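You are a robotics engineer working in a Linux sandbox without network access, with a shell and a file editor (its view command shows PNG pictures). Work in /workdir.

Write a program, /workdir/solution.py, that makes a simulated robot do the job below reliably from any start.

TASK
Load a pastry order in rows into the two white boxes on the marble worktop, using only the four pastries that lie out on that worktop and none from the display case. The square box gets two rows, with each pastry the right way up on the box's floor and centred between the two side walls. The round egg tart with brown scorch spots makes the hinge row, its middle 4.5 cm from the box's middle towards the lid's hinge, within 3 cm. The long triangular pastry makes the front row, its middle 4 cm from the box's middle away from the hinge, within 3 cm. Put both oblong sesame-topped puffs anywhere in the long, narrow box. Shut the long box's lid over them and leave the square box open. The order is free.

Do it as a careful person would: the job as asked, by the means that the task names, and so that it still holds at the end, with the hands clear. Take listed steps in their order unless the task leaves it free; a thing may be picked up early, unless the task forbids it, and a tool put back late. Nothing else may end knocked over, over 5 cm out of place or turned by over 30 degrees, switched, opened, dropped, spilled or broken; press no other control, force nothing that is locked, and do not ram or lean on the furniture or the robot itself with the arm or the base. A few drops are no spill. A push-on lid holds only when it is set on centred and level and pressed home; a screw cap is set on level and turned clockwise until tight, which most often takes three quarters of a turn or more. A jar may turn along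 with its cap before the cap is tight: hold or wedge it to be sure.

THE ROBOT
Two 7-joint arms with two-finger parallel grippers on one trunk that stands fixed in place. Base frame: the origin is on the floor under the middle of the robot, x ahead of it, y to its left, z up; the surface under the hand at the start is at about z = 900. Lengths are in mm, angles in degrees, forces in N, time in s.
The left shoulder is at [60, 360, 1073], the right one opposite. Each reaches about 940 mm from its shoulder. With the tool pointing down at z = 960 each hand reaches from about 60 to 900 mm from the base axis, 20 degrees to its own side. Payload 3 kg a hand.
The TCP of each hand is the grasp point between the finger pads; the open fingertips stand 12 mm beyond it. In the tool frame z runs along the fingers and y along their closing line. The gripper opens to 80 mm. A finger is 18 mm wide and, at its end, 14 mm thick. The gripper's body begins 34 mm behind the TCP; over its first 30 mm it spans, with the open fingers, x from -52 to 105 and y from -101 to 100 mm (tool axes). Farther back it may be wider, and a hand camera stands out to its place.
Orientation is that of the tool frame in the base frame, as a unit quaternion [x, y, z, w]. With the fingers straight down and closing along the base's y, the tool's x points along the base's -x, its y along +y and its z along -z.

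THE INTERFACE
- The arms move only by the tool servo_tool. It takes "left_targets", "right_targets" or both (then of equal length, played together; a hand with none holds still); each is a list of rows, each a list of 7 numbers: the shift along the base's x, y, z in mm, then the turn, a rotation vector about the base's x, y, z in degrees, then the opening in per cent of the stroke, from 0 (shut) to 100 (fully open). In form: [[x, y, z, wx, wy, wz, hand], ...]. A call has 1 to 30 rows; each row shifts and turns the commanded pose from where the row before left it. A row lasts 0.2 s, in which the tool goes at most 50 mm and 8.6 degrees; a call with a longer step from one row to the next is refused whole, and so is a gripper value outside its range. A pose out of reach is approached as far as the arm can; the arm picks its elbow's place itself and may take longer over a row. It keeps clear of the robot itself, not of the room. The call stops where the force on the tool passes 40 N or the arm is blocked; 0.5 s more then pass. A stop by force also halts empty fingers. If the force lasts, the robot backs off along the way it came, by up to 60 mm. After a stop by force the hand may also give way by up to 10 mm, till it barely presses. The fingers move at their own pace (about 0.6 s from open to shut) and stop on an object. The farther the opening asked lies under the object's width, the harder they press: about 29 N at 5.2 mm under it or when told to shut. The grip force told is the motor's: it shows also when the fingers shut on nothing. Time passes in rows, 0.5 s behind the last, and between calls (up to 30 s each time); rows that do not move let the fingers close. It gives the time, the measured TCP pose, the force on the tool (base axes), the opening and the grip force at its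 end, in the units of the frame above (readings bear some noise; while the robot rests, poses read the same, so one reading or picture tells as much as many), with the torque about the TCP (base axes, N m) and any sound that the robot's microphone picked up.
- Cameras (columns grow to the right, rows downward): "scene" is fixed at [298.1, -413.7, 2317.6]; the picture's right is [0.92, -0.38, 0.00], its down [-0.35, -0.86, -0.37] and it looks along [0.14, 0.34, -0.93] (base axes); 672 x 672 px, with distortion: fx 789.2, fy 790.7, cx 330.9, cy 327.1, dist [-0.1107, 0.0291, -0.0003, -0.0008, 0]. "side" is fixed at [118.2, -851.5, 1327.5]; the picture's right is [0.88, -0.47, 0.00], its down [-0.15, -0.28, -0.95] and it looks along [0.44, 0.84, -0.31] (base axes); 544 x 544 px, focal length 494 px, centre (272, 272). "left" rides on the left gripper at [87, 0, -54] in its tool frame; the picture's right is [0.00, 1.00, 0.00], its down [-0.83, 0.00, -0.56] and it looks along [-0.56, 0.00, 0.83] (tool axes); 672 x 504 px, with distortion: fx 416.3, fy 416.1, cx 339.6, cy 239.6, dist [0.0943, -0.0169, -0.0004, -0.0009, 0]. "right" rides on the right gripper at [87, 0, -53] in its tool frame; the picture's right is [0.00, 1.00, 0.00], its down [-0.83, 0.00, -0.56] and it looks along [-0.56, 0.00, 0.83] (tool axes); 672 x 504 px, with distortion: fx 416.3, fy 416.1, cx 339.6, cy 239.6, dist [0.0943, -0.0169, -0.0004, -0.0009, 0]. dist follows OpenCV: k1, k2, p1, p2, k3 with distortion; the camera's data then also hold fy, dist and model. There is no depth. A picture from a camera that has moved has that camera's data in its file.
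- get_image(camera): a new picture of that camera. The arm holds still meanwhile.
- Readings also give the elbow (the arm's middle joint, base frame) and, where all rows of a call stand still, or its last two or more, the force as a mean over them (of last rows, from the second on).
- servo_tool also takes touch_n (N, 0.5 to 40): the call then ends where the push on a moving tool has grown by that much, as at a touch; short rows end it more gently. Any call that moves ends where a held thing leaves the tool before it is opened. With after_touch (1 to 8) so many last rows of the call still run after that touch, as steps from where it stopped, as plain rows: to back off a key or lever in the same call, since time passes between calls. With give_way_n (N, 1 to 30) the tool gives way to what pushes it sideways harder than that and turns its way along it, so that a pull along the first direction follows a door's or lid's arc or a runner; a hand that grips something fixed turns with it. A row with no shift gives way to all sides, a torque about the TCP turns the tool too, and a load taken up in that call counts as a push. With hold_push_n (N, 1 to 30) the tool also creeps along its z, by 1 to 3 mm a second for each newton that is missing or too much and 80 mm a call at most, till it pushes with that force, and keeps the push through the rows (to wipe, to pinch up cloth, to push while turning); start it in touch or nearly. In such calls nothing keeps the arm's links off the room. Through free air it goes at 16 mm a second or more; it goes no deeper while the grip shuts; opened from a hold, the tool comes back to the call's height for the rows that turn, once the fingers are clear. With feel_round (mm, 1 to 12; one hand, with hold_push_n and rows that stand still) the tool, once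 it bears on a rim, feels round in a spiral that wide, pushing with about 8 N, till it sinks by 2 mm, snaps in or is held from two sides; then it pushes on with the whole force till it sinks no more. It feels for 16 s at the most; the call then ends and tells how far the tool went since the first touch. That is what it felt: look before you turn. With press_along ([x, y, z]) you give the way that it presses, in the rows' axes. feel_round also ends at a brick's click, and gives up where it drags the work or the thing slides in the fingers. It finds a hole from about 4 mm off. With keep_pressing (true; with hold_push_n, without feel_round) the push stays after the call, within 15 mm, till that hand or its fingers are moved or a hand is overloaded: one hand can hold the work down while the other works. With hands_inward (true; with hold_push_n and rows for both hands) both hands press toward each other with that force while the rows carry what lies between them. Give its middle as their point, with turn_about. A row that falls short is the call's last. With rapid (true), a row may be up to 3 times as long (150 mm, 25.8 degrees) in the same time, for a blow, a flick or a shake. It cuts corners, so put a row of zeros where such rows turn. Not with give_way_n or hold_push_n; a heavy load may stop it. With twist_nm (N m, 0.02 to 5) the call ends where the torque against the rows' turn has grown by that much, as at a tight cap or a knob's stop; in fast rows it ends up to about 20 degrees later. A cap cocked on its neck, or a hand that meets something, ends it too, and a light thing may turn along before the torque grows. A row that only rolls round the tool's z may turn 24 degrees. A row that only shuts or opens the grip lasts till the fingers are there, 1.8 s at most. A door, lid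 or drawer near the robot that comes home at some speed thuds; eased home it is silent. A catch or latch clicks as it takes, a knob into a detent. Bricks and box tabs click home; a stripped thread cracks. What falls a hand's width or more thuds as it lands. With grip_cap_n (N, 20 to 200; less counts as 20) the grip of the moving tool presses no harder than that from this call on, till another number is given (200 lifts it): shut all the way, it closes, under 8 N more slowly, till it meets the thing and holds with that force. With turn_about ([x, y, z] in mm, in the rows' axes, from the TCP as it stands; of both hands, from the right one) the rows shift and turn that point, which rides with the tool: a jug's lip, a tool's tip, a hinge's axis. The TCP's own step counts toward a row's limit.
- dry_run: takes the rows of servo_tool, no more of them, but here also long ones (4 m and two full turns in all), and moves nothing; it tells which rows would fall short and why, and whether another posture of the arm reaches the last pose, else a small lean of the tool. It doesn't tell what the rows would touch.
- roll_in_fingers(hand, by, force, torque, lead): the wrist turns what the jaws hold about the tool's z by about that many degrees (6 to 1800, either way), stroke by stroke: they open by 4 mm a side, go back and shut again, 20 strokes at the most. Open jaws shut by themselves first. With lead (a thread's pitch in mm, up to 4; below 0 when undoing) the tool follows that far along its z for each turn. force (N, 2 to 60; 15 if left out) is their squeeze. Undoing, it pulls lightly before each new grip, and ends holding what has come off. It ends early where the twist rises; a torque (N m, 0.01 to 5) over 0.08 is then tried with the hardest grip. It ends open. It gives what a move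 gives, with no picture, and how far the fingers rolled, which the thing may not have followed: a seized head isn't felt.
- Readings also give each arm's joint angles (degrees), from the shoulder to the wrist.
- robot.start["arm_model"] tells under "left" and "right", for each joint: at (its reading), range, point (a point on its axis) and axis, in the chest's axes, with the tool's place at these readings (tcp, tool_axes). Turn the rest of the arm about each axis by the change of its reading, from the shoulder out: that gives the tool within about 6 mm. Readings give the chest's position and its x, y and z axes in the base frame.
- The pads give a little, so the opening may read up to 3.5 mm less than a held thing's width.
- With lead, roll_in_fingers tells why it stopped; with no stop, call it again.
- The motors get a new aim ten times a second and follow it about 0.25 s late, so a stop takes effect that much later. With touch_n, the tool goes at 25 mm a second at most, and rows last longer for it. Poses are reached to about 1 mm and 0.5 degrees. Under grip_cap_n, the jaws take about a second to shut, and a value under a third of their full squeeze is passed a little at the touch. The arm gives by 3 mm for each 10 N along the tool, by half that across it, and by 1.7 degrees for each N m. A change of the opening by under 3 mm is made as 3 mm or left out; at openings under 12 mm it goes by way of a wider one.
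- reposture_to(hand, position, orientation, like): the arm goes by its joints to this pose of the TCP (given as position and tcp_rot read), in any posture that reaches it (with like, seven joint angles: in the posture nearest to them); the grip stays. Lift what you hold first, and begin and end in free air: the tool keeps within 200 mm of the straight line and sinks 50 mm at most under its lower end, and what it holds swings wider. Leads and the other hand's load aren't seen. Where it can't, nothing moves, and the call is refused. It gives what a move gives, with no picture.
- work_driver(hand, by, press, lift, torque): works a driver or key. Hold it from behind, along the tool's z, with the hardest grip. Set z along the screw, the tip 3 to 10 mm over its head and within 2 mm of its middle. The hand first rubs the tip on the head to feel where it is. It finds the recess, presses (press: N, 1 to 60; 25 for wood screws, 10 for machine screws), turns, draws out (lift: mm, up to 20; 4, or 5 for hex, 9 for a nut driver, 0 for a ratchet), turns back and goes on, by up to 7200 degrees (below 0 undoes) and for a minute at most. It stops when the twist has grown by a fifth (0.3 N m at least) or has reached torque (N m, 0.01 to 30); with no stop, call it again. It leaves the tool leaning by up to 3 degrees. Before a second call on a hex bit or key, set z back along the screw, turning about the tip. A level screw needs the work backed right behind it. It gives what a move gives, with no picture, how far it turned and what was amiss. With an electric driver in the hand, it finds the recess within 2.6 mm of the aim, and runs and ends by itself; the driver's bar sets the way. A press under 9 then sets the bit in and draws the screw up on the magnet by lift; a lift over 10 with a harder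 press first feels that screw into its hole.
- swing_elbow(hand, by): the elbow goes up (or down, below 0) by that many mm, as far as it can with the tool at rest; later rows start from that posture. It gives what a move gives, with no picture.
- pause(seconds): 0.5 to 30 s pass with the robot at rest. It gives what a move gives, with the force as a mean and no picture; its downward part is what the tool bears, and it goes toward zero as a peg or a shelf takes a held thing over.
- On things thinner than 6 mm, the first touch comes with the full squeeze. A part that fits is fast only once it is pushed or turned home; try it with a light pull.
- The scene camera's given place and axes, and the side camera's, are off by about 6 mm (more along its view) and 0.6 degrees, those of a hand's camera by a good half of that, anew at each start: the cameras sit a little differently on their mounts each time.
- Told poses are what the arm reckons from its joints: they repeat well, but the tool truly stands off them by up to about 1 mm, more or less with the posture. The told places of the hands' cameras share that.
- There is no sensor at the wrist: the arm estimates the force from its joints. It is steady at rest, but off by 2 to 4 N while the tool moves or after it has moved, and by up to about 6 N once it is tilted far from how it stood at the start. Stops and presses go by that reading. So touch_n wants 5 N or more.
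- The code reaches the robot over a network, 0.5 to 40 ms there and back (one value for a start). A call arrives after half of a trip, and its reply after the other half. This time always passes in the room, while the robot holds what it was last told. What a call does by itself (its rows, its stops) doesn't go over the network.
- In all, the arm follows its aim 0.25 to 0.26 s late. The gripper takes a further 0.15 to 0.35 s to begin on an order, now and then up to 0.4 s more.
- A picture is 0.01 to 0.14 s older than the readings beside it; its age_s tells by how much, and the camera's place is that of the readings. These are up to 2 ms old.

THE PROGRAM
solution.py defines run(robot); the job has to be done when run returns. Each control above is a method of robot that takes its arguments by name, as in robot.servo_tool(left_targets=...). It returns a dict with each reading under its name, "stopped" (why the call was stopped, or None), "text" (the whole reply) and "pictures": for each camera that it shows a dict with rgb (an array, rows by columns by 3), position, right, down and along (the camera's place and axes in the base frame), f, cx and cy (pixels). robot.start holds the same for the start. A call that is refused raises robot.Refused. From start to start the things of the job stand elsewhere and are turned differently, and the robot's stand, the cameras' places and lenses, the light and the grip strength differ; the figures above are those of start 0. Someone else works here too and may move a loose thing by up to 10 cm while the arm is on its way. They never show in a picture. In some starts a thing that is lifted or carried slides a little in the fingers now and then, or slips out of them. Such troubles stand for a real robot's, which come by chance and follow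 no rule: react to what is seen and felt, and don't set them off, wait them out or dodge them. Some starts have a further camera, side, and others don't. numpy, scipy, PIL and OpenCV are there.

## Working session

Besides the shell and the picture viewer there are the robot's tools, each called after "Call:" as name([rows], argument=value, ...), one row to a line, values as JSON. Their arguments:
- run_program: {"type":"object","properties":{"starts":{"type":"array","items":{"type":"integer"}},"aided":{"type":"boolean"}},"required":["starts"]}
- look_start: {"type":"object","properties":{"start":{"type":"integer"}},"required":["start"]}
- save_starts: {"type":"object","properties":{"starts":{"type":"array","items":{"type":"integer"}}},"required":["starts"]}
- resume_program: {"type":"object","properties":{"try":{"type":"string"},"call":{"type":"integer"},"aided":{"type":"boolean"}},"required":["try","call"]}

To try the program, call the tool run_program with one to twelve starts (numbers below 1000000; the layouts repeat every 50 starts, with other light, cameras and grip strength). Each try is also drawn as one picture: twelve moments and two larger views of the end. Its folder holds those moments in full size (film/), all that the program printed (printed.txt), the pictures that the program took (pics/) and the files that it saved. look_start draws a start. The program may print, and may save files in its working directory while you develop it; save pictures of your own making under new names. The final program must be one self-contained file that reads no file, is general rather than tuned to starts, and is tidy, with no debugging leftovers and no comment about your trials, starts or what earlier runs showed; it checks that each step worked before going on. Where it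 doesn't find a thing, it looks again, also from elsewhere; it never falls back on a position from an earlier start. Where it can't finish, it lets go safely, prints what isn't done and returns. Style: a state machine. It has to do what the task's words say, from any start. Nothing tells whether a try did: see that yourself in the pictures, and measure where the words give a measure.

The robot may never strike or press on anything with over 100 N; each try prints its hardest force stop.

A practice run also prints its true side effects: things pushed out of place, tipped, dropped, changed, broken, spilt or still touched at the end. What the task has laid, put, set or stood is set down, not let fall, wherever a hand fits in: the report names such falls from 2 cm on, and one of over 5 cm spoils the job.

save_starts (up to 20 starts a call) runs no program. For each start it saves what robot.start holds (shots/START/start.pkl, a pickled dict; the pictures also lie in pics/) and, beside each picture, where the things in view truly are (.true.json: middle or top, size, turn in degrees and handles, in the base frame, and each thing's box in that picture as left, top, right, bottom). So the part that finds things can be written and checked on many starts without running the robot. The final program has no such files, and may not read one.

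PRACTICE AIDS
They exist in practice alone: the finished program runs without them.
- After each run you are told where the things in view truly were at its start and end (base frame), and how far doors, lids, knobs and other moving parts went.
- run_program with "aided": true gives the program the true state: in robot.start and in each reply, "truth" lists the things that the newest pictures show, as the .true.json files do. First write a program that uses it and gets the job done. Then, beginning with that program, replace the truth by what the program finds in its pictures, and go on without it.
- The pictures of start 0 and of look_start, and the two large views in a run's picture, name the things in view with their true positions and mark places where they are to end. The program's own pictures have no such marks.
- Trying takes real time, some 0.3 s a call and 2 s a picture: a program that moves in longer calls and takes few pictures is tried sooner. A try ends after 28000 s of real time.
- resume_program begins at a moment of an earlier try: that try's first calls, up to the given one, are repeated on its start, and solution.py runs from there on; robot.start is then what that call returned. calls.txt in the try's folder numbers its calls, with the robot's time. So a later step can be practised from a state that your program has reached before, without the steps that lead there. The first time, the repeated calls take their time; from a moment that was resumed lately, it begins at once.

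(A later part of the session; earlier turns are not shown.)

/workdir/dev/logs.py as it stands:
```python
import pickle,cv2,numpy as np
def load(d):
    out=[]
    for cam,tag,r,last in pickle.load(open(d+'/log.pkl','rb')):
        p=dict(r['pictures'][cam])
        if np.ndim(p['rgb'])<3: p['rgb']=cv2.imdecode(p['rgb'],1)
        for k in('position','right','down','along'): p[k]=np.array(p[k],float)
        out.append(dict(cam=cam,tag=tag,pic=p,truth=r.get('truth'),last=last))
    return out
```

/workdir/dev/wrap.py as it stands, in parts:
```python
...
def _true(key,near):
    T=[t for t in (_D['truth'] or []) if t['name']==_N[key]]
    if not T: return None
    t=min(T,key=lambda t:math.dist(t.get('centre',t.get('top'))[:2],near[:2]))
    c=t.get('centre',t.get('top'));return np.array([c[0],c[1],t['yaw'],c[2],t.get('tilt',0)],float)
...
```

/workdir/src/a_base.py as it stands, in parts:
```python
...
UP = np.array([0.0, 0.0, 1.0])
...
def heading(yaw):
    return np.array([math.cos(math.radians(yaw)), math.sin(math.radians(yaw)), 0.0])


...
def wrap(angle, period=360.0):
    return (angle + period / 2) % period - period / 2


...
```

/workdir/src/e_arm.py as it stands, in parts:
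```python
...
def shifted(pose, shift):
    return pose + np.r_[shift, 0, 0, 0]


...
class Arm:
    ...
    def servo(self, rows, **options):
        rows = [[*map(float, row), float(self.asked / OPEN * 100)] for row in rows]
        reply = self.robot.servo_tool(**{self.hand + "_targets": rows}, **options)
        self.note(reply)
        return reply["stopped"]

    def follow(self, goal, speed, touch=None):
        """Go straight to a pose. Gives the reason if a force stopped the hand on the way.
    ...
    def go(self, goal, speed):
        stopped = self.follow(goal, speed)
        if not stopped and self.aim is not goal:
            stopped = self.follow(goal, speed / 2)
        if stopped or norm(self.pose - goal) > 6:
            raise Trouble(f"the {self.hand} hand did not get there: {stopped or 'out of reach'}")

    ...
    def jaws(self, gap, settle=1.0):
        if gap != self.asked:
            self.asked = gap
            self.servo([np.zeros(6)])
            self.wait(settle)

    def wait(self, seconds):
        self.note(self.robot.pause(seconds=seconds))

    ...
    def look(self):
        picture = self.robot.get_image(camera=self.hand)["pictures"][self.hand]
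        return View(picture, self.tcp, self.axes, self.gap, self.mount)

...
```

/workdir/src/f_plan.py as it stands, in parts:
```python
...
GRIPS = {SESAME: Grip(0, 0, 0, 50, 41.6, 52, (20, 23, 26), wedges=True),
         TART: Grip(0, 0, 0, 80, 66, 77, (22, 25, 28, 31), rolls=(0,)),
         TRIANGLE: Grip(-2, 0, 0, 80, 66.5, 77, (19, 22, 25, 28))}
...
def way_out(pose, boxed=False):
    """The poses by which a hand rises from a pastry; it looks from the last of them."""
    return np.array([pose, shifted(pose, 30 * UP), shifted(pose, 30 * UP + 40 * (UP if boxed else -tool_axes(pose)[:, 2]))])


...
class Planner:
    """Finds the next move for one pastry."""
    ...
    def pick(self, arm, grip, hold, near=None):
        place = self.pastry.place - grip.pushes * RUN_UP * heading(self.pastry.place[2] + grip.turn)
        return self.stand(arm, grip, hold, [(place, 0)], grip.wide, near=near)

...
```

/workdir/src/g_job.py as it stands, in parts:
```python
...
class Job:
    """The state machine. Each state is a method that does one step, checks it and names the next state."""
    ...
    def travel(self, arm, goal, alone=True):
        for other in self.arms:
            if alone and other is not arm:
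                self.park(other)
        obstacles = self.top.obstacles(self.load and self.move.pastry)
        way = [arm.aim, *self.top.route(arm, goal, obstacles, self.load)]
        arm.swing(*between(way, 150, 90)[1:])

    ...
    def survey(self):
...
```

```bash
cd /workdir && cat src/g_job.py; cat dev/mk; cat dev/wrap.py
```

```text
def plan_shutting(top, arms):
    """An arm and the poses in which its fingertips sweep the long box's lid down from behind."""
    box, options = top.long, []
    sweep = [(box.lid, 16, 45), (box.lid, 16, 0)] + [(angle, 1.5, 0) for angle in np.linspace(box.lid, 0, 11)]
    tips = np.array([box.hinge + np.array([0, -LID_LEVER, off]) @ spin((1, 0, 0), angle) + [0, 8, 10 + rise]
                     for angle, off, rise in sweep])
    obstacles = top.obstacles(box)
    for arm, along, turn, lean in itertools.product(arms, (0, -25, 25, -55, 55), (90, -90), (0, -15, 15, 30)):
        first = arm.wound(np.r_[box.at(along, 0), box.place[2] + turn, lean * turn / 90, 0])
        poses = np.array([np.r_[tip, first[3:]] for tip in placed(tips + [along, 0, 0], box.place)])
        room = arm.clearance(poses, LID_GAP, obstacles)
        cost = tightness(room[:-2].min() - 4) + tightness(room.min() + 8) + abs(along) / 20 + abs(lean) / 10
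        options.append((cost + arm.winding(first) ** 2 + norm(first[:3] - arm.shoulder) / 500, arm, poses))
    cost, arm, poses = min(options, key=lambda option: option[0])
    if cost == np.inf:
        raise Trouble("no room for a hand behind the long box's lid")
    return arm, poses


# ---------------------------------------------------------------- the job

ORDER = (SESAME, SESAME, TRIANGLE, TART)
ROWS = {TART: 45.0, TRIANGLE: -42.0}
LID_LEVER, LID_GAP = 88.0, 34.0
FAST, CARRYING, GENTLE = 200.0, 90.0, 35.0


class State(Enum):
    SURVEY = auto()
    MEASURE = auto()
    CHOOSE = auto()
    APPROACH = auto()
    GRIP = auto()
    SLIDE = auto()
    CARRY = auto()
    SET_DOWN = auto()
    PUT_BACK = auto()
    RELEASE = auto()
    LOCATE = auto()
    SHUT = auto()
    CHECK = auto()
    RECOVER = auto()
    END = auto()


class Job:
    """The state machine. Each state is a method that does one step, checks it and names the next state."""

    def __init__(self, robot):
        self.robot, self.top = robot, Worktop()
        self.arms = [Arm(robot, hand) for hand in HANDS]
        self.views, self.box_views = [], {}
        self.move = self.load = None
        self.visits = Counter()

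    def run(self):
        state = State.SURVEY
        while state is not State.END:
            self.visits[state] += 1
            if self.visits[state] > {State.SURVEY: 3, State.RECOVER: 4, State.SHUT: 3, State.CHECK: 3}.get(state, 16):
                break
            try:
                state = getattr(self, state.name.lower())()
            except (Trouble, self.robot.Refused) as trouble:
                print(f"{state.name}: {trouble}")
                state = State.RECOVER

    # ------------------------------------------------------------ helpers

    def park(self, arm):
        if norm(arm.aim - arm.lookout(45)) > 20:
            if self.top.pastries:
                self.travel(arm, arm.lookout(45), alone=False)
            else:
                arm.swing(arm.lookout(45))

    def travel(self, arm, goal, alone=True):
        for other in self.arms:
            if alone and other is not arm:
                self.park(other)
        obstacles = self.top.obstacles(self.load and self.move.pastry)
        way = [arm.aim, *self.top.route(arm, goal, obstacles, self.load)]
        arm.swing(*between(way, 150, 90)[1:])

    def inspect(self, points, distances, views, lowest=TABLE):
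        arm, pose = self.top.viewpoint(self.arms, points, distances, views, lowest)
        self.travel(arm, pose)
        arm.jaws(OPEN)
        return arm.look()

    def sight(self, pastry, view, within):
        """Update the pastry's place from a view. Tells whether it was there to be seen."""
        others = [p.place for p in self.top.pastries if p is not pastry]
        fits = [s.fit(pastry.shape, pastry.place, within) for s in silhouettes(view, self.top.boxes)]
        fits = [(place, rating) for place, rating in fits
                if rating > 0.35 and all(math.dist(place[:2], other[:2]) > 30 for other in others)]
        if fits:
            place, _ = max(fits, key=lambda fit: fit[1])
            turn = 0 if pastry.shape is TART else wrap(place[2] - pastry.place[2], pastry.shape.symmetry)
            pastry.place = np.r_[place[:2], pastry.place[2] + turn]
        return bool(fits)

    def measure_box(self, box, distances, lowest=TABLE):
        views, others = [], [b for b in self.top.boxes if b is not box]
        for _ in range(3):
            views.append(self.inspect(placed(box.wire(0, 15)[0], box.place), distances, views, lowest))
        box.place, rating = box.fit(views, box.place, others)
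        self.box_views[box] = views
        return rating

    def box_for(self, pastry):
        return self.top.long if pastry.shape is SESAME else self.top.square

    def inside(self, pastry):
        return self.box_for(pastry).covers(np.r_[pastry.place[:2], TABLE], -15)

    def packed(self, pastry):
        if pastry.shape is SESAME:
            return self.inside(pastry)
        return math.dist(pastry.place[:2], self.top.square.at(0, ROWS[pastry.shape])[:2]) < (18 if pastry.shape is TART else 11)

    # ------------------------------------------------------------ states

    def survey(self):
        self.views = []
        for arm in self.arms:
            self.park(arm)
            arm.jaws(OPEN)
        for arm in self.arms:
            views = [arm.look_from(arm.lookout(angle)) for angle in (-35, -5, 25, 55, 80)]
            arm.swing(arm.lookout(45))
            if self.visits[State.SURVEY] == 1:
                arm.mount[:] = calibrate(views[:3])[0]
            self.views += views
        found = find_pastries(self.views, (), ORDER)
        if not found:
            raise Trouble("no pastry in sight")
        places = np.array([p.place[:2] for p in found])
        for arm in self.arms:
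            poses = [arm.lookout(angle, from_behind=True) for angle in (-35, -10, 15, 40, 65)]
            self.views += [arm.look_from(pose) for pose in poses if norm(places - pose[:2]).min() < 300]
            arm.swing(arm.lookout(45))
        for i, box in enumerate(self.top.boxes):
            box.place, _ = box.search(self.views, places.min(0) - 250, places.max(0) + 350, self.top.boxes[:i])
        self.top.pastries = find_pastries(self.views, self.top.boxes, ORDER)
        self.top.chart(self.views)
        return State.MEASURE

    def measure(self):
        for box in self.top.boxes:
            rating = self.measure_box(box, (300, 380), lowest=TABLE + 250)
            self.views += self.box_views[box]
        self.top.pastries = find_pastries(self.views, self.top.boxes, ORDER)
        self.top.chart(self.views)
        if len(self.top.pastries) < len(ORDER):
            raise Trouble("not all pastries are in sight")
        return State.CHOOSE

    def choose(self):
        left = sorted((p for p in self.top.pastries if not self.packed(p)), key=lambda p: ORDER.index(p.shape))
        if self.top.long.lid > 0 and not any(p.shape is SESAME for p in left):
            return State.SHUT
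        if not left:
            return State.CHECK
        planners = [Planner(self.top, self.arms, p) for p in left if p.shape is left[0].shape]
        if left[0].shape is TRIANGLE and self.inside(left[0]):
            self.move = planners[0].nudge(self.top.square.at(0, ROWS[TRIANGLE]))
        else:
            moves = [move for planner in planners if (move := planner.direct())]
            self.move = min(moves, key=lambda m: m.pick.cost + m.put.cost, default=None)
            self.move = self.move or next(filter(None, (planner.staging() for planner in planners)), None)
        if not self.move:
            raise Trouble(f"no way to take the {left[0].shape.name}")
        return State.APPROACH

    def approach(self):
        """Come down over the pastry in stages, each time looking whether it is where the hand is going."""
        move, arm, stage = self.move, self.move.pick.arm, 2
        planner = Planner(self.top, self.arms, move.pastry)
        self.travel(arm, way_out(move.pick.pose)[stage])
        arm.jaws(move.grip.wide)
        for _ in range(8):
            before = move.pick.pose
            if not self.sight(move.pastry, arm.look(), 110 if stage == 2 else 20):
                arm.go(way_out(before)[2], CARRYING)
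                return State.LOCATE
            move.pick = planner.pick(arm, move.grip, move.pick.hold, near=before)
            if not move.pick or norm(move.pick.pose - before) > (25 if stage == 2 else 8):
                arm.go(way_out(before)[2], CARRYING)
                return State.CHOOSE
            stage -= norm(move.pick.pose - before) < 3 * stage
            arm.go(way_out(move.pick.pose)[max(stage, 1)], CARRYING)
            if stage == 0:
                return State.GRIP
        raise Trouble(f"the {move.pastry.shape.name} does not stay in one place")

    def wedge(self, arm, grip, pose):
        """Ease the set jaws down the pastry's sides, which presses it less than closing them on it."""
        def level(z):
            return np.r_[pose[:2], TABLE + z, pose[3:]]

        if not arm.lower(level(34), GENTLE):
            return False
        arm.jaws(grip.holding + 3.2)
        arm.go(level(44), GENTLE)
        arm.jaws(grip.holding)
        arm.asked += 1.0  # Too small a change to move the jaws; it keeps them from clamping once they touch.
        return arm.lower(pose, 5, TOUCH + 2)

    def grip(self):
        move, arm = self.move, self.move.pick.arm
        if not (self.wedge(arm, move.grip, move.pick.pose) if move.grip.wedges else arm.lower(move.pick.pose, GENTLE)):
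            return State.RELEASE
        if not move.grip.wedges:
            arm.jaws(move.grip.holding, 2.0)
        if not move.grip.lifts:
            return State.SLIDE
        # The jaws centre and straighten what they grip.
        place, across = move.pastry.place, heading(arm.pose[3] + 90)
        move.pastry.place = place + across * ((arm.tcp - place) @ across)
        self.load = Load(move.pastry.shape, move.pastry.place, arm.look())
        return State.CARRY

    def slide(self):
        move = self.move
        move.pick.arm.follow(move.put.pose, GENTLE, TOUCH)
        move.pastry.place = move.put.place
        if move.grip.pushes:
            move.pick.arm.go(shifted(move.pick.arm.aim, -RUN_UP * heading(move.put.place[2] + move.grip.turn)), GENTLE)
        return State.RELEASE

    def carry(self):
        move, arm = self.move, self.move.pick.arm
        for pose in (shifted(move.pick.pose, 16 * UP), way_out(move.pick.pose)[2]):
            arm.go(pose, GENTLE * 1.5)
            if not self.holds_well(arm.look()):
                return State.PUT_BACK
        self.travel(arm, way_out(move.put.pose, move.boxed)[2])
        return State.SET_DOWN

    def holds_well(self, view):
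        return self.load.track(view) and self.load.tilt < 14 and self.load.origin @ -self.load.level < 32

    def set_down(self):
        move, arm = self.move, self.move.pick.arm
        view = arm.look()
        if not self.holds_well(view):
            return State.PUT_BACK
        pose = self.load.pose_for(move.put.place, move.put.pose)
        arm.go(np.r_[pose[:2], arm.aim[2], pose[3:]], GENTLE)
        if not arm.lower(pose, GENTLE):
            arm.go(way_out(pose, move.boxed)[2], GENTLE)
            return State.PUT_BACK
        move.pastry.place = move.put.place
        return State.RELEASE

    def put_back(self):
        """Bring a pastry that sits badly in the jaws back to where it was taken from."""
        move, arm = self.move, self.move.pick.arm
        if not arm.grips():
            self.load = None
            return State.LOCATE
        if math.dist(arm.tcp[:2], move.pick.pose[:2]) > 5:
            self.travel(arm, way_out(move.pick.pose)[1])
        arm.lower(shifted(move.pick.pose, 4 * UP), GENTLE / 2)
        return State.RELEASE

    def release(self):
        move, arm = self.move, self.move.pick.arm
        arm.jaws(move.grip.release)
        self.load = None
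        for pose in way_out(arm.aim, self.inside(move.pastry))[1:]:
            arm.go(pose, CARRYING)
        return State.LOCATE

    def locate(self):
        pastry, views = self.move.pastry, []
        for distances in ((200, 260), (300, 380), (300, 380)):
            views.append(self.inspect(pastry.skin, distances, views))
            if self.sight(pastry, views[-1], 130):
                return State.CHOOSE
        return State.SURVEY

    def shut(self):
        box = self.top.long
        self.measure_box(box, (220, 280))
        arm, poses = plan_shutting(self.top, self.arms)
        self.travel(arm, poses[0])
        arm.jaws(LID_GAP, 1.0)
        for pose in poses[1:]:
            if arm.follow(pose, GENTLE, TOUCH):
                break
        arm.go(shifted(arm.aim, 50 * UP), CARRYING)
        box.lid = 0
        self.measure_box(box, (220, 280))
        return State.CHOOSE

    def check(self):
        self.measure_box(self.top.square, (260, 320))
        for arm in self.arms:
            self.park(arm)
        return State.END

    def recover(self):
        return State.END


def run(robot):
    Job(robot).run()
#!/bin/sh
# usage: dev/mk ["python overrides"]  -> solution.py with dev wrapper ; dev/mk final -> clean
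cd /workdir
if [ "$1" = final ]; then cat src/*.py > solution.py; else cat src/*.py dev/wrap.py > solution.py; printf 'QUICK=USE_TRUTH=False\nEXTRA_LOOKS=()\n%s\n' "$1" >> solution.py; fi
cd /tmp && python -c "exec(open('/workdir/solution.py').read())" && echo built


# ================= dev wrapper
import builtins as _b,pickle as _pk,time as _t,traceback as _tb,sys as _sys
np.set_printoptions(precision=1,suppress=True,linewidth=200)
_log=open('out.txt','w')
def print(*a,**k): _b.print(*a,**k,file=_log,flush=True)
_D=dict(state='',views=[],truth=None,job=None,t=0)
_N={SESAME:'sesame pork puff',TART:'portuguese egg tart',TRIANGLE:'curry puff','square box':'four-tart box','long box':'long puff box'}
def _true(key,near):
    T=[t for t in (_D['truth'] or []) if t['name']==_N[key]]
    if not T: return None
    t=min(T,key=lambda t:math.dist(t.get('centre',t.get('top'))[:2],near[:2]))
    c=t.get('centre',t.get('top'));return np.array([c[0],c[1],t['yaw'],c[2],t.get('tilt',0)],float)
def _err(key,place):
    t=_true(key,place)
    if t is None: return '?'
    e=place-t[:3];e[2]=0 if key is TART else wrap(e[2],180 if key is SESAME else 360);return f'err {e} z {t[3]:.0f} tilt {t[4]:.0f}'
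def _patch(cls,name):
    old=getattr(cls,name)
    def deco(f):
        setattr(cls,name,lambda self,*a,**k:f(old,self,*a,**k))
    return deco
@_patch(Arm,'look')
def _(old,self):
    r=self.robot.get_image(camera=self.hand);p=r['pictures'][self.hand];_D['truth']=r.get('truth')
    q={k:v for k,v in p.items() if k!='rgb'}
    _D['views'].append(dict(n=_D['n'],hand=self.hand,pic=q,tcp=self.tcp,axes=self.axes,gap=self.gap,mount=self.mount,truth=_D['truth'],tag=_D['state']))
    return View(p,self.tcp,self.axes,self.gap,self.mount)
@_patch(Arm,'note')
def _(old,self,reply):
    old(self,reply);self.reply=reply;_D['t']=reply['time_s']
    if reply.get('stopped'): print('    STOP',reply['stopped'][:60])
    if 'ound:' in reply.get('text','') or 'thud' in reply.get('text',''): print('    SOUND',[l for l in reply['text'].split('\n') if 'ound' in l or 'thud' in l])
@_patch(Arm,'follow')
def _(old,self,goal,*a,**k):
    r=old(self,goal,*a,**k);e=self.pose-goal
    print(f"    >{_D['n']} {self.hand[0]} {np.round(goal).astype(int).tolist()} off {norm(e[:3]):.1f} {norm(e[3:]):.1f} el {norm(self.chain(self.solve(self.pose[None])[0])[2][0,3]-self.reply[self.hand+'_elbow']):.0f} F {np.array(self.reply[self.hand+'_ft_force'])} gap {self.gap} sq {self.squeeze}")
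    if EXTRA_LOOKS and _D['state'] in EXTRA_LOOKS and _D['truth'] is not None and a[0]<60:
        self.look();print('      truth',[(t['name'][:6],t.get('centre'),t.get('yaw',t.get('now')),t.get('tilt')) for t in _D['truth'] if 'centre' in t and math.dist(t['centre'][:2],self.tcp[:2])<110])
    return r
@_patch(Arm,'swing')
def _(old,self,*poses):
    t=_D['t'];old(self,*poses);e=self.pose-poses[-1]
    if _D['state'] not in('survey','measure'): print(f"    ~{_D['n']} {self.hand[0]} {np.round(poses[-1]).astype(int).tolist()} n {len(poses)} top {max(p[2] for p in poses):.0f} off {norm(e[:3]):.1f} {norm(e[3:]):.1f} {_D['t']-t:.0f}s gap {self.gap} sq {self.squeeze}")
@_patch(Job,'survey')
def _(old,self):
    if not QUICK: return old(self)
    T=self.robot.start['truth'];_D['truth']=T
    for b in self.top.boxes: b.place=_true(b.name,[0,0])[:3];self.box_views[b]=[]
    for arm in self.arms:
        arm.mount[:]=calibrate([arm.look_from(arm.lookout(a)) for a in(15,45)])[0]
    self.top.pastries=[Pastry(k,np.array([*t['centre'][:2],t['yaw']],float)) for k in(SESAME,TART,TRIANGLE) for t in T if t['name']==_N[k]]
    self.top.chart([]);return State.CHOOSE
@_patch(Job,'sight')
def _(old,self,pastry,view,*a,**k):
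    r=old(self,pastry,view,*a,**k)
    rt=max([s.rate(pastry.shape,np.r_[pastry.place[:2],TABLE][None],spin(UP,pastry.place[2])[None])[0] for s in silhouettes(view,self.top.boxes) if len(s.rays)]+[0])
    print(f"  sight #{_D['n']}",pastry.shape.name[:3],r,f'{rt:.2f}',pastry.place,_err(pastry.shape,pastry.place))
    t=_true(pastry.shape,pastry.place)
    if USE_TRUTH and t is not None and math.dist(t[:2],pastry.place[:2])<40:
        pastry.place=np.r_[t[:2],pastry.place[2]+(0 if pastry.shape is TART else wrap(t[2]-pastry.place[2],pastry.shape.symmetry))];r=True
    return r
@_patch(Load,'track')
def _(old,self,view,*a,**k):
    r=old(self,view,*a,**k);c=view.tcp+view.axes@(self.origin+self.axes@(self.shape.size[2]/2*UP));A=view.axes@self.axes
    print(f"  track #{_D['n']}",r,f"{getattr(self,'rating',0):.2f} z {c[2]:.0f} tilt {np.degrees(np.arccos(min(1,A[2,2]))):.0f}",_err(self.shape,np.r_[c[:2],bearing(A[:,0])]))
    return r
@_patch(Job,'measure_box')
def _(old,self,box,*a,**k):
    b=box.place.copy();r=old(self,box,*a,**k)
    print(f"  box #{_D['n']}",box.name,np.round(r,2),box.place,'lid',box.lid,'changed',box.place-b,_err(box.name,box.place),[t['now'] for t in _D['truth'] or [] if t['name']==_N[box.name]+' lid']);return r
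def _state(name):
    @_patch(Job,name)
    def _(old,self):
        _D['state']=name;t0=_t.process_time();print(name.upper(),f"call {_D['n']} t={_D['t']:.0f}")
        r=old(self)
        if name=='choose' and r is State.APPROACH:
            m=self.move;print('  move',m.pastry.shape.name,'boxed' if m.boxed else 'LIFT' if m.grip.lifts else 'PUSH' if m.grip.pushes else 'DRAG',m.pick.arm.hand,m.pick.hold,f'cost {m.pick.cost:.1f} {m.put.cost:.1f}',m.pastry.place,'->',m.put.place,f'cpu {_t.process_time()-t0:.0f}')
        if name in('survey','measure'): print('  found',[(p.shape.name[:3],p.place.round().tolist()) for p in self.top.pastries],[b.place for b in self.top.boxes],len(self.top.clutter),[a.mount for a in self.arms],f'cpu {_t.process_time()-t0:.0f}')
        return r
for _s in State:
    if hasattr(Job,_s.name.lower()): _state(_s.name.lower())
class _Count:
    def __init__(s,r): s._r=r;s.start=r.start;s.Refused=r.Refused;_D['n']=0
    def __getattr__(s,n):
        def f(**k):
            _D['n']+=1
            try: return getattr(s._r,n)(**k)
            except s.Refused: _D['n']-=REFUSED_UNCOUNTED;raise
        return f
REFUSED_UNCOUNTED=0
_run=run
def run(robot):
    try: _run(_Count(robot))
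    except Exception: print(_tb.format_exc());_b.print('EXCEPTION')
    finally:
        print('END calls',_D['n'],'t',_D['t'],'cpu',_t.process_time());_pk.dump(_D['views'],open('views.pkl','wb'))
```

```bash
cd /workdir && cat dev/env.py dev/plans.py dev/see.py dev/sub.py; cat dev/g2.py; ls runs | tail -20; cat runs/018_start22/out.txt | cut -c1-170 | head -120
```

```text
import sys,glob,time;sys.path.insert(0,'/workdir/dev')
for f in sorted(glob.glob('/workdir/src/*.py')): exec(compile(open(f).read(),f,'exec'))
from logs import load;from layouts import start,truth;from mont import mont
np.set_printoptions(precision=2,suppress=True,linewidth=170)
cv2.setNumThreads(1)
def mkview(l,mount):
    h=l['cam'];la=l['last']
    v=View(l['pic'],np.array(la[h+'_position']),Rotation.from_quat(la[h+'_tcp_rot']).as_matrix(),la[h+'_finger_gap'],mount);v.tag=l['tag'];v.hand=h;v.truth=l['truth'];return v
def views(d,cal=True):
    M={h:np.zeros(3) for h in HANDS}
    V=[mkview(l,M[l['cam']]) for l in load(d) if l['cam'] in HANDS]
    for h in HANDS:
        W=[v for v in V if v.hand==h and v.gap>78][:3]
        if W and cal: M[h][:]=calibrate(W)[0]
    return V
def tplace(s,name): return [np.array(t['centre'][:2]+[t['yaw']]) for t in truth(s) if t['name']==name]
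DIRS={int(d.split('start')[1]):d for d in sorted(glob.glob('/workdir/data/01[23]*'))}
def show(v,gamma=0.8): return np.ascontiguousarray((255*(v.rgb[:,:,::-1]/255)**gamma).astype(np.uint8))
NAMES={SESAME:'sesame pork puff',TART:'portuguese egg tart',TRIANGLE:'curry puff'}
class Fake:
    def __init__(s,n): s.start=start(n)
def world(s):
    w=Worktop();w.square.place=tplace(s,'four-tart box')[0];w.long.place=tplace(s,'long puff box')[0]
    w.pastries=[Pastry(k,p) for k,n in NAMES.items() for p in tplace(s,n)]
    w.chart([])
    for p in tplace(s,'tongs'): w.clutter=np.vstack([w.clutter,placed(np.array([(x,y,z) for x in range(-135,136,10) for y in(-22,0,22) for z in(15,30)],float),p)])
    r=Fake(s);return w,[Arm(r,h) for h in HANDS]
import pickle
def runviews(d):
    """views of a run with the dev wrapper, by call number"""
    d=d if '/' in d else '/workdir/runs/'+d
    L=pickle.load(open(d+'/views.pkl','rb'));F=sorted((f for f in glob.glob(d+'/pics/*.png') if '/000_' not in f),key=lambda f:int(f.split('/')[-1].split('_')[0]))
    out={}
    if len(F)!=len(L): print('pics',len(F),'views',len(L))
    for l,f in zip(L,F):
        out[l['n']]=Lazy(l,f)
    return out
class Lazy:
    def __init__(s,l,f): s.l=l;s.f=f;s.tag=l['tag'];s.truth=l['truth'];s.tcp=l['tcp'];s.n=l['n']
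    def __call__(s):
        l=s.l;v=View(dict(l['pic'],rgb=np.ascontiguousarray(cv2.imread(s.f)[:,:,::-1])),l['tcp'],l['axes'],l['gap'],l['mount']);v.truth=l['truth'];v.tag=l['tag'];v.hand=l['hand'];v.n=l['n'];return v
def overlay(v):
    im=show(v);cv2.drawContours(im,outlines(v.baked),-1,(0,255,0),1);cv2.drawContours(im,cv2.findContours(v.free,cv2.RETR_LIST,1)[0],-1,(255,0,0),1);return im
exec(open('dev/env.py').read())
def desc(w,t):
    ob=w.obstacles(t.pastry);r=[t.pick.arm.clearance(q.pose[None],g,ob)[0] for q,g in((t.pick,t.grip.wide),(t.put,t.grip.release))]
    k='' if t.boxed else ' LIFT' if t.grip.lifts else ' push' if t.grip.pushes else ' DRAG'
    if k: k+=str((t.put.place-t.pastry.place).round().astype(int).tolist())
    return f"{t.pastry.shape.name[:3]}{k} {t.pick.arm.hand[0]} {t.pick.hold} c{t.pick.cost+t.put.cost:.0f} ({r[0]:.0f},{r[1]:.0f})".replace(', ',',')
for s in map(int,sys.argv[1:]):
    w,arms=world(s);o=[];t0=time.time()
    for p in sorted(w.pastries,key=lambda p:[SESAME,TRIANGLE,TART].index(p.shape)):
        if p.shape is TRIANGLE: w.long.lid=0
        for _ in range(2):
            P=Planner(w,arms,p);t=P.direct() or P.staging()
            if t is None: o.append(p.shape.name[:3]+f' NONE puts={len(P.puts)}');p.place=P.targets()[0][0];break
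            o.append(desc(w,t));p.place=t.put.place
            if t.boxed: break
        if p.shape is TRIANGLE:
            t=Planner(w,arms,p).nudge(w.square.at(0,-43));o.append('nudge '+(str(t.pick.hold) if t else 'NONE'));p.place=np.r_[w.square.at(0,-43)[:2],p.place[2]]
    print(s,' | '.join(o),round(time.time()-t0),flush=True)
exec(open('/workdir/dev/env.py').read())
ims=[];lab=[]
for a in sys.argv[1:]:
    if 'start' in a: V=runviews(a);continue
    ims.append(overlay(V[int(a)]()));lab.append(a)
mont(ims,'/tmp/m.png',3 if len(ims)!=4 and len(ims)<7 else 4,0.7 if len(ims)<7 and len(ims)!=4 else 0.55,lab)
def sub(f,a,b):
    f='/workdir/'+f
    s=open(f).read();assert s.count(a)==1,(f,s.count(a),a);open(f,'w').write(s.replace(a,b,1))
QUICK=True
import random
def _run(robot):
    job=Job(robot);job.survey();top=job.top;random.seed(robot.start['left_position'][0])
    global print
    loud=print;print=lambda *a,**k:None
    def T(arm,p):
        arm.look();return _true(p.shape,p.place)
    try:
      for p in top.pastries:
        S=p.shape is SESAME;arm=job.arms[S];g=GRIPS[p.shape];first=True
        modes=[(gap,z) for gap in(42.3,41.2,40) for z in(15,18,21)] if S else [(gap,z) for gap in(67.5,66,64.5) for z in(16,20)]
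        for gap,z in modes:
            hold=(z,0 if p.shape is TRIANGLE else -13,0)
            if first:
                pose=Planner(top,job.arms,p).pick(arm,g,(22,)+hold[1:]).pose;turn=pose[3]-p.place[2]
                job.travel(arm,way_out(pose)[2]);arm.jaws(54 if S else 80)
            for _ in range(1+first):
                t=T(arm,p);p.place=np.r_[t[:2],p.place[2]+wrap(t[2]-p.place[2],180)*(p.shape is not TART)];pose=g.pose(p.place,turn,hold)
                if S: arm.asked=gap
                arm.follow(np.r_[pose[:2],953,pose[3:]],60)
            first=False
            if t[4]>20: loud('tipped');break
            if S:
                arm.follow(np.r_[pose[:2],944,pose[3:]],20);R=[(arm.gap,arm.squeeze)];arm.asked+=1.0
                st=arm.follow(np.r_[pose[:2],932,pose[3:]],5,12);R.append((arm.gap,arm.squeeze));fz=arm.reply[arm.hand+'_ft_force'][2]
                st=st or arm.follow(pose,7,12)
            else:
                st=arm.follow(pose,60);arm.jaws(gap,0.5);R=[];fz=0
            R.append((arm.gap,arm.squeeze))
            if not S: arm.wait(0.5);R.append((arm.gap,arm.squeeze));arm.asked+=0.8
            arm.wait(0.5);R.append((arm.gap,arm.squeeze))
            arm.follow(shifted(pose,16*UP),40);R.append((arm.gap,arm.squeeze))
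            d=np.r_[heading(pose[3])*20,0,0,0];arm.servo([d,-d,-d,d]);R.append((arm.gap,arm.squeeze));arm.aim=arm.pose
            t=T(arm,p)
            loud(f"{p.shape.name[:3]} {gap} z{z} {'STOP' if st else ''} Fz {fz} | {' '.join(str(r[0]) for r in R)} | {' '.join(str(r[1]) for r in R[1:])} | dz {t[3]-916-p.shape.size[2]/2:.0f} tilt {t[4]:.0f}")
            arm.follow(shifted(pose,1*UP),40);arm.jaws(54 if S else 80,0.5);arm.follow(np.r_[pose[:2],953,pose[3:]],100)
        arm.go(way_out(pose)[2],90)
    finally: print=loud
013_start2
013_start24
013_start31
013_start34
013_start37
013_start39
013_start6
014_start11
014_start22
015_start11
015_start22
016_start11
016_start17
016_start20
016_start30
017_start11
017_start17
017_start20
018_start11
018_start22
SURVEY call 0 t=0
  found [('ses', [508.0, -115.0, 29.0]), ('ses', [471.0, -216.0, 12.0]), ('egg', [618.0, 450.0, 24.0]), ('tri', [417.0, 488.0, -86.0])] [array([560.,  87.,  13.]), array(
CHOOSE call 12 t=12
  move sesame puff boxed right (-13, 0) cost 0.5 10.1 [ 471. -216.   12.] -> [ 622.6 -324.9    4. ] cpu 6
APPROACH call 12 t=12
    ~17 r [462, -218, 989, 12, -13, 0] n 4 top 1267 off 0.2 0.2 13s gap 80.1 sq 0.0
  sight #20 ses True 0.85 [ 469.5 -215.6   12.3] err [-1.5  0.4  0.3] z 919 tilt 0
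    >21 r [469, -216, 950, 12, -13, 0] off 0.7 0.3 el 1 F [-0.9  3.5 -1.8] gap 50.1 sq 0.2
  sight #22 ses True 1.02 [ 470.  -215.5   11.6] err [-1.   0.5 -0.4] z 919 tilt 0
    >23 r [470, -215, 950, 12, -13, 0] off 0.9 0.2 el 2 F [-0.6  3.  -1.4] gap 50.1 sq 0.1
GRIP call 23 t=30
    >24 r [470, -215, 934, 12, -13, 0] off 0.8 0.2 el 1 F [ 0.5  0.7 -0.5] gap 50.1 sq 0.1
    >27 r [470, -215, 944, 12, -13, 0] off 0.4 0.2 el 1 F [ 0.2  1.1 -1.1] gap 45.1 sq 0.1
    STOP stopped in row 9 (right hand): the force on the tool changed
    >30 r [470, -215, 920, 12, -13, 0] off 17.7 0.2 el 2 F [-0.6  0.4 -0.2] gap 42.0 sq 0.8
RELEASE call 30 t=39
    >33 r [470, -216, 968, 12, -13, 0] off 0.3 0.1 el 2 F [ 0.8  0.9 -1.2] gap 52.1 sq 0.1
    >34 r [461, -217, 1007, 12, -13, 0] off 0.2 0.1 el 4 F [-0.3  0.8  0. ] gap 52.1 sq 0.0
LOCATE call 34 t=44
    ~36 r [454, -216, 1035, 0, 5, 0] n 1 top 1035 off 0.5 0.3 3s gap 52.1 sq 0.1
  sight #39 ses True 0.91 [ 470.2 -214.4   12.7] err [-0.8  0.6  0.7] z 919 tilt 0
CHOOSE call 39 t=49
  move sesame puff boxed right (-13, 0) cost 0.5 10.1 [ 470.2 -214.4   12.7] -> [ 622.6 -324.9    4. ] cpu 6
APPROACH call 39 t=49
    ~41 r [461, -216, 989, 13, -13, 0] n 1 top 989 off 0.2 0.1 9s gap 80.1 sq 0.0
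  sight #44 ses True 0.86 [ 469.2 -215.    12.3] err [-1.8  0.   0.3] z 919 tilt 0
    >45 r [469, -215, 950, 12, -13, 0] off 0.2 0.3 el 2 F [ 0.   0.9 -1.7] gap 50.1 sq 0.0
  sight #46 ses True 1.02 [ 470.1 -214.5   11.3] err [-0.9  0.5 -0.7] z 919 tilt 0
    >47 r [470, -215, 950, 11, -13, 0] off 0.5 0.4 el 3 F [ 0.4  1.  -1.8] gap 50.1 sq 0.0
GRIP call 47 t=62
    >48 r [470, -215, 934, 11, -13, 0] off 0.8 0.4 el 2 F [-0.3  1.  -0.3] gap 50.1 sq 0.0
    >51 r [470, -215, 944, 11, -13, 0] off 0.6 0.4 el 3 F [ 0.5  2.6 -2. ] gap 45.1 sq 0.0
    STOP stopped in row 20 (right hand): the force on the tool change
    >54 r [470, -215, 920, 11, -13, 0] off 6.2 0.4 el 3 F [-0.6  1.1 -1.3] gap 42.6 sq 1.9
RELEASE call 54 t=74
    >57 r [469, -214, 956, 12, -13, 0] off 1.1 0.0 el 3 F [-0.1  0.7 -1.9] gap 52.4 sq 0.1
    >58 r [461, -216, 995, 12, -13, 0] off 1.3 0.0 el 5 F [-0.9  1.7 -1.8] gap 52.4 sq 0.0
LOCATE call 58 t=79
    ~60 r [454, -215, 1035, 0, 5, 0] n 1 top 1035 off 0.7 0.4 3s gap 52.4 sq 0.0
  sight #63 ses True 0.90 [ 471.2 -214.4   12.7] err [-0.8  0.6  0.7] z 919 tilt 0
CHOOSE call 63 t=84
  move sesame puff boxed right (-13, 0) cost 0.5 10.1 [ 471.2 -214.4   12.7] -> [ 622.6 -324.9    4. ] cpu 6
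APPROACH call 63 t=84
    ~65 r [462, -216, 989, 13, -13, 0] n 1 top 989 off 0.3 0.3 9s gap 80.1 sq 0.1
  sight #68 ses True 0.90 [ 470.6 -214.6   12.1] err [-1.4  0.4  0.1] z 919 tilt 0
    >69 r [471, -215, 950, 12, -13, 0] off 1.2 0.5 el 3 F [ 1.3  0.  -0.9] gap 50.1 sq 0.1
  sight #70 ses True 1.05 [ 471.9 -214.6   11.1] err [-0.1  0.4 -0.9] z 919 tilt 0
    >71 r [472, -215, 950, 11, -13, 0] off 0.5 0.6 el 4 F [ 1.  -0.1 -1.8] gap 50.1 sq 0.0
GRIP call 71 t=98
    >72 r [472, -215, 934, 11, -13, 0] off 0.7 0.6 el 3 F [ 0.   0.  -0.1] gap 50.1 sq 0.1
    >75 r [472, -215, 944, 11, -13, 0] off 0.4 0.6 el 4 F [ 0.6  0.6 -0.5] gap 45.1 sq 0.0
    STOP stopped in row 11 (right hand): the force on the tool change
    >78 r [472, -215, 920, 11, -13, 0] off 16.6 0.5 el 3 F [-0.5  0.6  0.4] gap 42.3 sq 0.3
RELEASE call 78 t=108
    >81 r [472, -215, 967, 12, -13, 0] off 0.6 0.1 el 4 F [ 0.2  0.1 -1.7] gap 52.1 sq 0.0
    >82 r [463, -216, 1006, 12, -13, 0] off 0.3 0.1 el 6 F [-0.5  1.1 -1. ] gap 52.1 sq 0.1
LOCATE call 82 t=112
    ~84 r [456, -215, 1035, 0, 5, 0] n 1 top 1035 off 0.3 0.4 3s gap 52.1 sq 0.2
  sight #87 ses True 0.92 [ 471.7 -213.5   12.7] err [-1.3  0.5  0.7] z 919 tilt 0
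CHOOSE call 87 t=117
  move sesame puff boxed right (-13, 0) cost 0.5 10.1 [ 471.7 -213.5   12.7] -> [ 622.6 -324.9    4. ] cpu 6
APPROACH call 87 t=117
    ~89 r [463, -215, 989, 13, -13, 0] n 1 top 989 off 0.4 0.3 9s gap 80.1 sq 0.1
  sight #92 ses True 0.90 [ 470.8 -213.6   12.1] err [-2.2  0.4  0.1] z 919 tilt 0
    >93 r [471, -214, 950, 12, -13, 0] off 0.4 0.4 el 1 F [-1.7  0.4 -0.3] gap 50.1 sq 0.2
  sight #94 ses True 0.98 [ 471.1 -213.8   11.1] err [-1.9  0.2 -0.9] z 919 tilt 0
    >95 r [471, -214, 950, 11, -13, 0] off 0.6 0.4 el 1 F [-1.6  0.3 -0.1] gap 50.1 sq 0.1
GRIP call 95 t=131
    >96 r [471, -214, 934, 11, -13, 0] off 1.1 0.4 el 1 F [-0.1  1.4 -0.2] gap 50.1 sq 0.0
    >99 r [471, -214, 944, 11, -13, 0] off 0.8 0.3 el 2 F [-0.2  1.  -0.4] gap 45.1 sq 0.0
    STOP stopped in row 12 (right hand): the force on the tool change
    >102 r [471, -214, 920, 11, -13, 0] off 15.4 0.4 el 1 F [-0.6  1.5 -1. ] gap 42.3 sq 1.0
RELEASE call 102 t=141
    >105 r [471, -214, 965, 11, -13, 0] off 0.6 0.0 el 2 F [-0.9  1.4 -1.1] gap 52.1 sq 0.0
    >106 r [463, -215, 1004, 11, -13, 0] off 0.5 0.1 el 3 F [ 0.9  1.  -2.2] gap 52.1 sq 0.0
LOCATE call 106 t=146
    ~108 r [455, -214, 1035, 0, 5, 0] n 1 top 1035 off 0.6 0.1 3s gap 52.1 sq 0.0
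  sight #111 ses True 0.91 [ 472.  -212.7   12.9] err [-1.   0.3  0.9] z 919 tilt 0
CHOOSE call 111 t=151
  move sesame puff boxed right (-13, 0) cost 0.5 10.1 [ 472.  -212.7   12.9] -> [ 622.6 -324.9    4. ] cpu 6
APPROACH call 111 t=151
    ~113 r [463, -215, 989, 13, -13, 0] n 1 top 989 off 0.4 0.1 9s gap 80.1 sq 0.1
  sight #116 ses True 0.89 [ 471.3 -213.    11.8] err [-1.7  0.  -0.2] z 919 tilt 0
    >117 r [471, -213, 950, 12, -13, 0] off 0.6 0.2 el 2 F [ 1.  1. -1.] gap 50.1 sq 0.0
  sight #118 ses True 1.05 [ 472.4 -212.8   10.8] err [-0.6  0.2 -1.2] z 919 tilt 0
    >119 r [472, -213, 950, 11, -13, 0] off 0.2 0.2 el 3 F [ 0.4  1.2 -1.3] gap 50.1 sq 0.0
GRIP call 119 t=165
    >120 r [472, -213, 934, 11, -13, 0] off 0.6 0.2 el 2 F [ 0.   2.2 -0.7] gap 50.1 sq 0.1
    >123 r [472, -213, 944, 11, -13, 0] off 0.5 0.2 el 2 F [ 0.   2.  -1.8] gap 45.1 sq 0.0
    >126 r [472, -213, 920, 11, -13, 0] off 1.2 0.2 el 2 F [ 0.6 -1.5  2.9] gap 42.6 sq 2.7
CARRY call 127 t=178
    >128 r [472, -213, 936, 11, -13, 0] off 0.5 0.2 el 3 F [-0.6  0.  -2.3] gap 42.6 sq 2.5
  track #129 True 0.97 z 935 tilt 0 err [-1.3  0.5 -0.6] z 934 tilt 0
    >130 r [464, -214, 989, 11, -13, 0] off 1.0 0.2 el 5 F [ 1.1  0.9 -3.3] gap 42.6 sq 2.3
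  track #131 True 0.94 z 987 tilt 1 err [-0.5 -0.3 -1. ] z 986 tilt 0
    ~134 r [623, -325, 996, 4, -13, 0] n 2 top 996 off 0.2 0.2 4s gap 42.6 sq 1.7
SET_DOWN call 134 t=185
  track #135 True 0.89 z 995 tilt 1 err [-0.2  0.9 -0.2] z 994 tilt 0
    >136 r [622, -325, 996, 4, -13, 0] off 0.5 0.6 el 2 F [ 0.3  0.6 -2. ] gap 42.6 sq 2.2
      truth [('sesame', [624.0, -326.0, 994.0], 4.0, 1), ('long p', [677.0, -283.0, 1008.0], 98.0, None), ('long p', [620.0, -288.0, 926.0], -86.0, 0)]
    >138 r [622, -325, 926, 4, -13, 0] off 1.1 0.5 el 1 F [-0.4  0.9 -1. ] gap 42.6 sq 2.0
      truth [('sesame', [623.0, -326.0, 923.0], 4.0, 0), ('long p', [677.0, -283.0, 1008.0], 98.0, None), ('long p', [620.0, -288.0, 926.0], -86.0, 0)]
RELEASE call 139 t=189
    >142 r [622, -325, 956, 4, -13, 0] off 0.2 0.5 el 1 F [-0.2 -0.5 -1.9] gap 51.5 sq 0.1
    >143 r [622, -325, 996, 4, -13, 0] off 0.4 0.5 el 0 F [ 0.3  0.8 -0.5] gap 51.5 sq 0.1
LOCATE call 143 t=194
    ~148 r [597, -325, 1033, 180, 25, 0] n 4 top 1033 off 0.5 0.2 8s gap 51.5 sq 0.1
  sight #151 ses True 0.73 [ 622.8 -324.1    4.8] err [-0.2  1.9  0.8] z 923 tilt 0
CHOOSE call 151 t=205
  move sesame puff boxed right (-13, 0) cost 2.4 10.1 [ 508. -115.   29.] -> [ 617.4 -251.1    4. ] cpu 3
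APPROACH call 151 t=205
    ~157 r [500, -119, 992, 29, -13, 0] n 5 top 1012 off 0.5 0.2 12s gap 79.5 sq 0.1
  sight #160 ses True 0.87 [ 504.5 -114.5   29.4] err [-3.5  0.5  0.4] z 919 tilt 0
    >161 r [505, -115, 953, 29, -13, 0] off 0.7 0.1 el 1 F [ 0.6  0.2 -0.8] gap 49.6 sq 0.1
  sight #162 ses True 0.86 [ 505.8 -113.7   29.4] err [-2.2  1.3  0.4] z 919 tilt 0
    >163 r [506, -114, 953, 29, -13, 0] off 1.0 0.1 el 0 F [ 0.6 -0.4 -1. ] gap 49.6 sq 0.1
GRIP call 163 t=221
    >164 r [506, -114, 934, 29, -13, 0] off 0.2 0.1 el 1 F [ 1.3 -0.6 -0.7] gap 49.6 sq 0.0
    >167 r [506, -114, 944, 29, -13, 0] off 0.5 0.1 el 1 F [ 0.4 -1.  -1.3] gap 44.5 sq 0.1
    >170 r [506, -114, 923, 29, -13, 0] off 1.5 0.1 el 3 F [-0.1 -1.   0.9] gap 42.3 sq 2.5
```

```bash
cd /workdir && cat > dev/g3.py <<'EOF'
QUICK=True
def _run(robot):
    job=Job(robot);job.survey();top=job.top
    global print
    loud=print;print=lambda *a,**k:None
    def T(arm,p):
        arm.look();return _true(p.shape,p.place)
    try:
      for p in top.pastries[:2]:
        arm=job.arms[1];g=GRIPS[p.shape];first=True
        for gap,mode in [(gap,m) for gap in(42.3,41.5) for m in('x','yaw','y','plain','steps')]:
            hold=(-13,0)
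            if first:
                pose=Planner(top,job.arms,p).pick(arm,g,hold).pose;turn=pose[3]-p.place[2]
                job.travel(arm,way_out(pose)[2]);arm.jaws(54)
            for _ in range(1+first):
                t=T(arm,p);p.place=np.r_[t[:2],p.place[2]+wrap(t[2]-p.place[2],180)];pose=g.pose(p.place,20,turn,hold)
                arm.asked=gap
                arm.follow(np.r_[pose[:2],953,pose[3:]],60)
            first=False
            if t[4]>20: loud('tipped');break
            arm.follow(np.r_[pose[:2],944,pose[3:]],20);arm.asked+=1.0;o=[arm.gap]
            if mode=='steps':
                f0=arm.reply['right_ft_force'][2]
                for z in range(942,919,-2):
                    arm.servo([[0,0,-2,0,0,0]]);f=arm.reply['right_ft_force'][2]-f0;o.append(f'{arm.tcp[2]-900:.0f}:{f:.0f}/{arm.squeeze}')
                    if f>16: break
                arm.aim=arm.pose
            else:
              w={'x':np.r_[2.5*heading(pose[3]),0,0,0],'y':np.r_[2*heading(pose[3]+90),0,0,0],'yaw':np.r_[0,0,0,0,0,4.],'plain':np.zeros(6)}[mode]
              for touch in(7,9,11,13,15):
                n=round(arm.tcp[2]-920);n4=max(1,round(n/4));d=np.r_[0,0,-n/n4/4,0,0,0]
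                st=arm.servo([d+w,d-w,d-w,d+w]*n4,touch_n=touch);arm.aim=arm.pose
                o.append(f'{touch}:{arm.tcp[2]-900:.0f}')
                if not st: break
            arm.wait(0.5);o.append((arm.gap,arm.squeeze))
            arm.follow(shifted(arm.aim,16*UP),40);o.append((arm.gap,arm.squeeze))
            t=T(arm,p)
            loud(gap,mode,*o,f"| dz {t[3]-916-p.shape.size[2]/2:.0f} tilt {t[4]:.0f} off {(t[:2]-arm.tcp[:2])@heading(pose[3])[:2]:.0f}")
            arm.follow(shifted(arm.aim,-15*UP),40);arm.jaws(54,0.5);arm.follow(np.r_[arm.aim[:2],953,pose[3:]],100)
        arm.go(way_out(pose)[2],90)
    finally: print=loud
EOF
dev/mk "$(cat dev/g3.py)"
```

```text
built
```

Call:
run_program(starts=[11,22], aided=true)

```text
start 11: the program ran to its end; ended at 337 s after 311 calls; force stops 0; side effects: none; picture: runs/019_start11/film.png
truly, at the start (base frame, mm): portuguese egg tart middle [657.0, 243.0, 915.0], turned 12.0 degrees; four-tart box top [568.0, 18.0, 901.0], turned -97.0 degrees; curry puff middle [465.0, 323.0, 918.0], turned -97.0 degrees; sesame pork puff middle [410.0, -244.0, 919.0], turned 119.0 degrees; long puff box top [559.0, -384.0, 901.0], turned -97.0 degrees; sesame pork puff middle [352.0, -399.0, 919.0], turned 176.0 degrees; long puff box lid middle [616.0, -391.0, 1008.0], turned to 98.0 degrees (shut 0.0, open 115.0); four-tart box lid middle [698.0, 2.0, 1038.0], turned to 115.0 degrees (shut 0.0, open 115.0); four-tart box middle [568.0, 18.0, 925.0], turned -97.0 degrees; long puff box middle [559.0, -384.0, 926.0], turned -97.0 degrees; tongs middle [487.0, -603.0, 915.0], turned -7.0 degrees
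truly, at the end (base frame, mm): portuguese egg tart middle [657.0, 243.0, 915.0], turned 12.0 degrees; four-tart box top [568.0, 18.0, 901.0], turned -97.0 degrees; curry puff middle [465.0, 323.0, 918.0], turned -97.0 degrees; sesame pork puff middle [399.0, -246.0, 919.0], turned 125.0 degrees; long puff box top [559.0, -384.0, 901.0], turned -97.0 degrees; sesame pork puff middle [336.0, -398.0, 919.0], turned 157.0 degrees; long puff box lid middle [616.0, -391.0, 1008.0], turned to 98.0 degrees (shut 0.0, open 115.0); long puff box middle [559.0, -384.0, 926.0], turned -97.0 degrees; tongs middle [487.0, -603.0, 915.0], turned -7.0 degrees
truly, parts that move: long puff box lid turns from 0 (shut) to 115 (open) degrees: 98 at the start, 98 to 98 on the way, 98 at the end; four-tart box lid turns from 0 (shut) to 115 (open) degrees: 115 at the start, 115 to 115 on the way, 115 at the end

start 22: the program ran to its end; ended at 324 s after 306 calls; force stops 0; side effects: none; picture: runs/019_start22/film.png
truly, at the start (base frame, mm): portuguese egg tart middle [618.0, 450.0, 915.0], turned 24.0 degrees; four-tart box top [560.0, 87.0, 901.0], turned 13.0 degrees; curry puff middle [417.0, 488.0, 918.0], turned -86.0 degrees; sesame pork puff middle [508.0, -115.0, 919.0], turned 29.0 degrees; long puff box top [620.0, -288.0, 901.0], turned -86.0 degrees; sesame pork puff middle [471.0, -216.0, 919.0], turned 12.0 degrees; long puff box lid middle [677.0, -283.0, 1008.0], turned to 98.0 degrees (shut 0.0, open 115.0); four-tart box lid middle [530.0, 215.0, 1038.0], turned to 115.0 degrees (shut 0.0, open 115.0); long puff box middle [620.0, -288.0, 926.0], turned -86.0 degrees; four-tart box middle [560.0, 87.0, 925.0], turned 13.0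 degrees; tongs middle [591.0, -516.0, 915.0], turned 4.0 degrees
truly, at the end (base frame, mm): portuguese egg tart middle [618.0, 450.0, 915.0], turned 24.0 degrees; four-tart box top [560.0, 87.0, 901.0], turned 13.0 degrees; curry puff middle [417.0, 488.0, 918.0], turned -86.0 degrees; sesame pork puff middle [513.0, -124.0, 919.0], turned 31.0 degrees; long puff box top [620.0, -288.0, 901.0], turned -86.0 degrees; sesame pork puff middle [479.0, -225.0, 919.0], turned -3.0 degrees; long puff box lid middle [677.0, -283.0, 1008.0], turned to 98.0 degrees (shut 0.0, open 115.0); long puff box middle [620.0, -288.0, 926.0], turned -86.0 degrees; tongs middle [591.0, -516.0, 915.0], turned 4.0 degrees; four-tart box middle [560.0, 87.0, 925.0], turned 13.0 degrees; four-tart box lid middle [530.0, 215.0, 1038.0], turned to 115.0 degrees (shut 0.0, open 115.0)
truly, parts that move: long puff box lid turns from 0 (shut) to 115 (open) degrees: 98 at the start, 98 to 98 on the way, 98 at the end; four-tart box lid turns from 0 (shut) to 115 (open) degrees: 115 at the start, 115 to 115 on the way, 115 at the end
```

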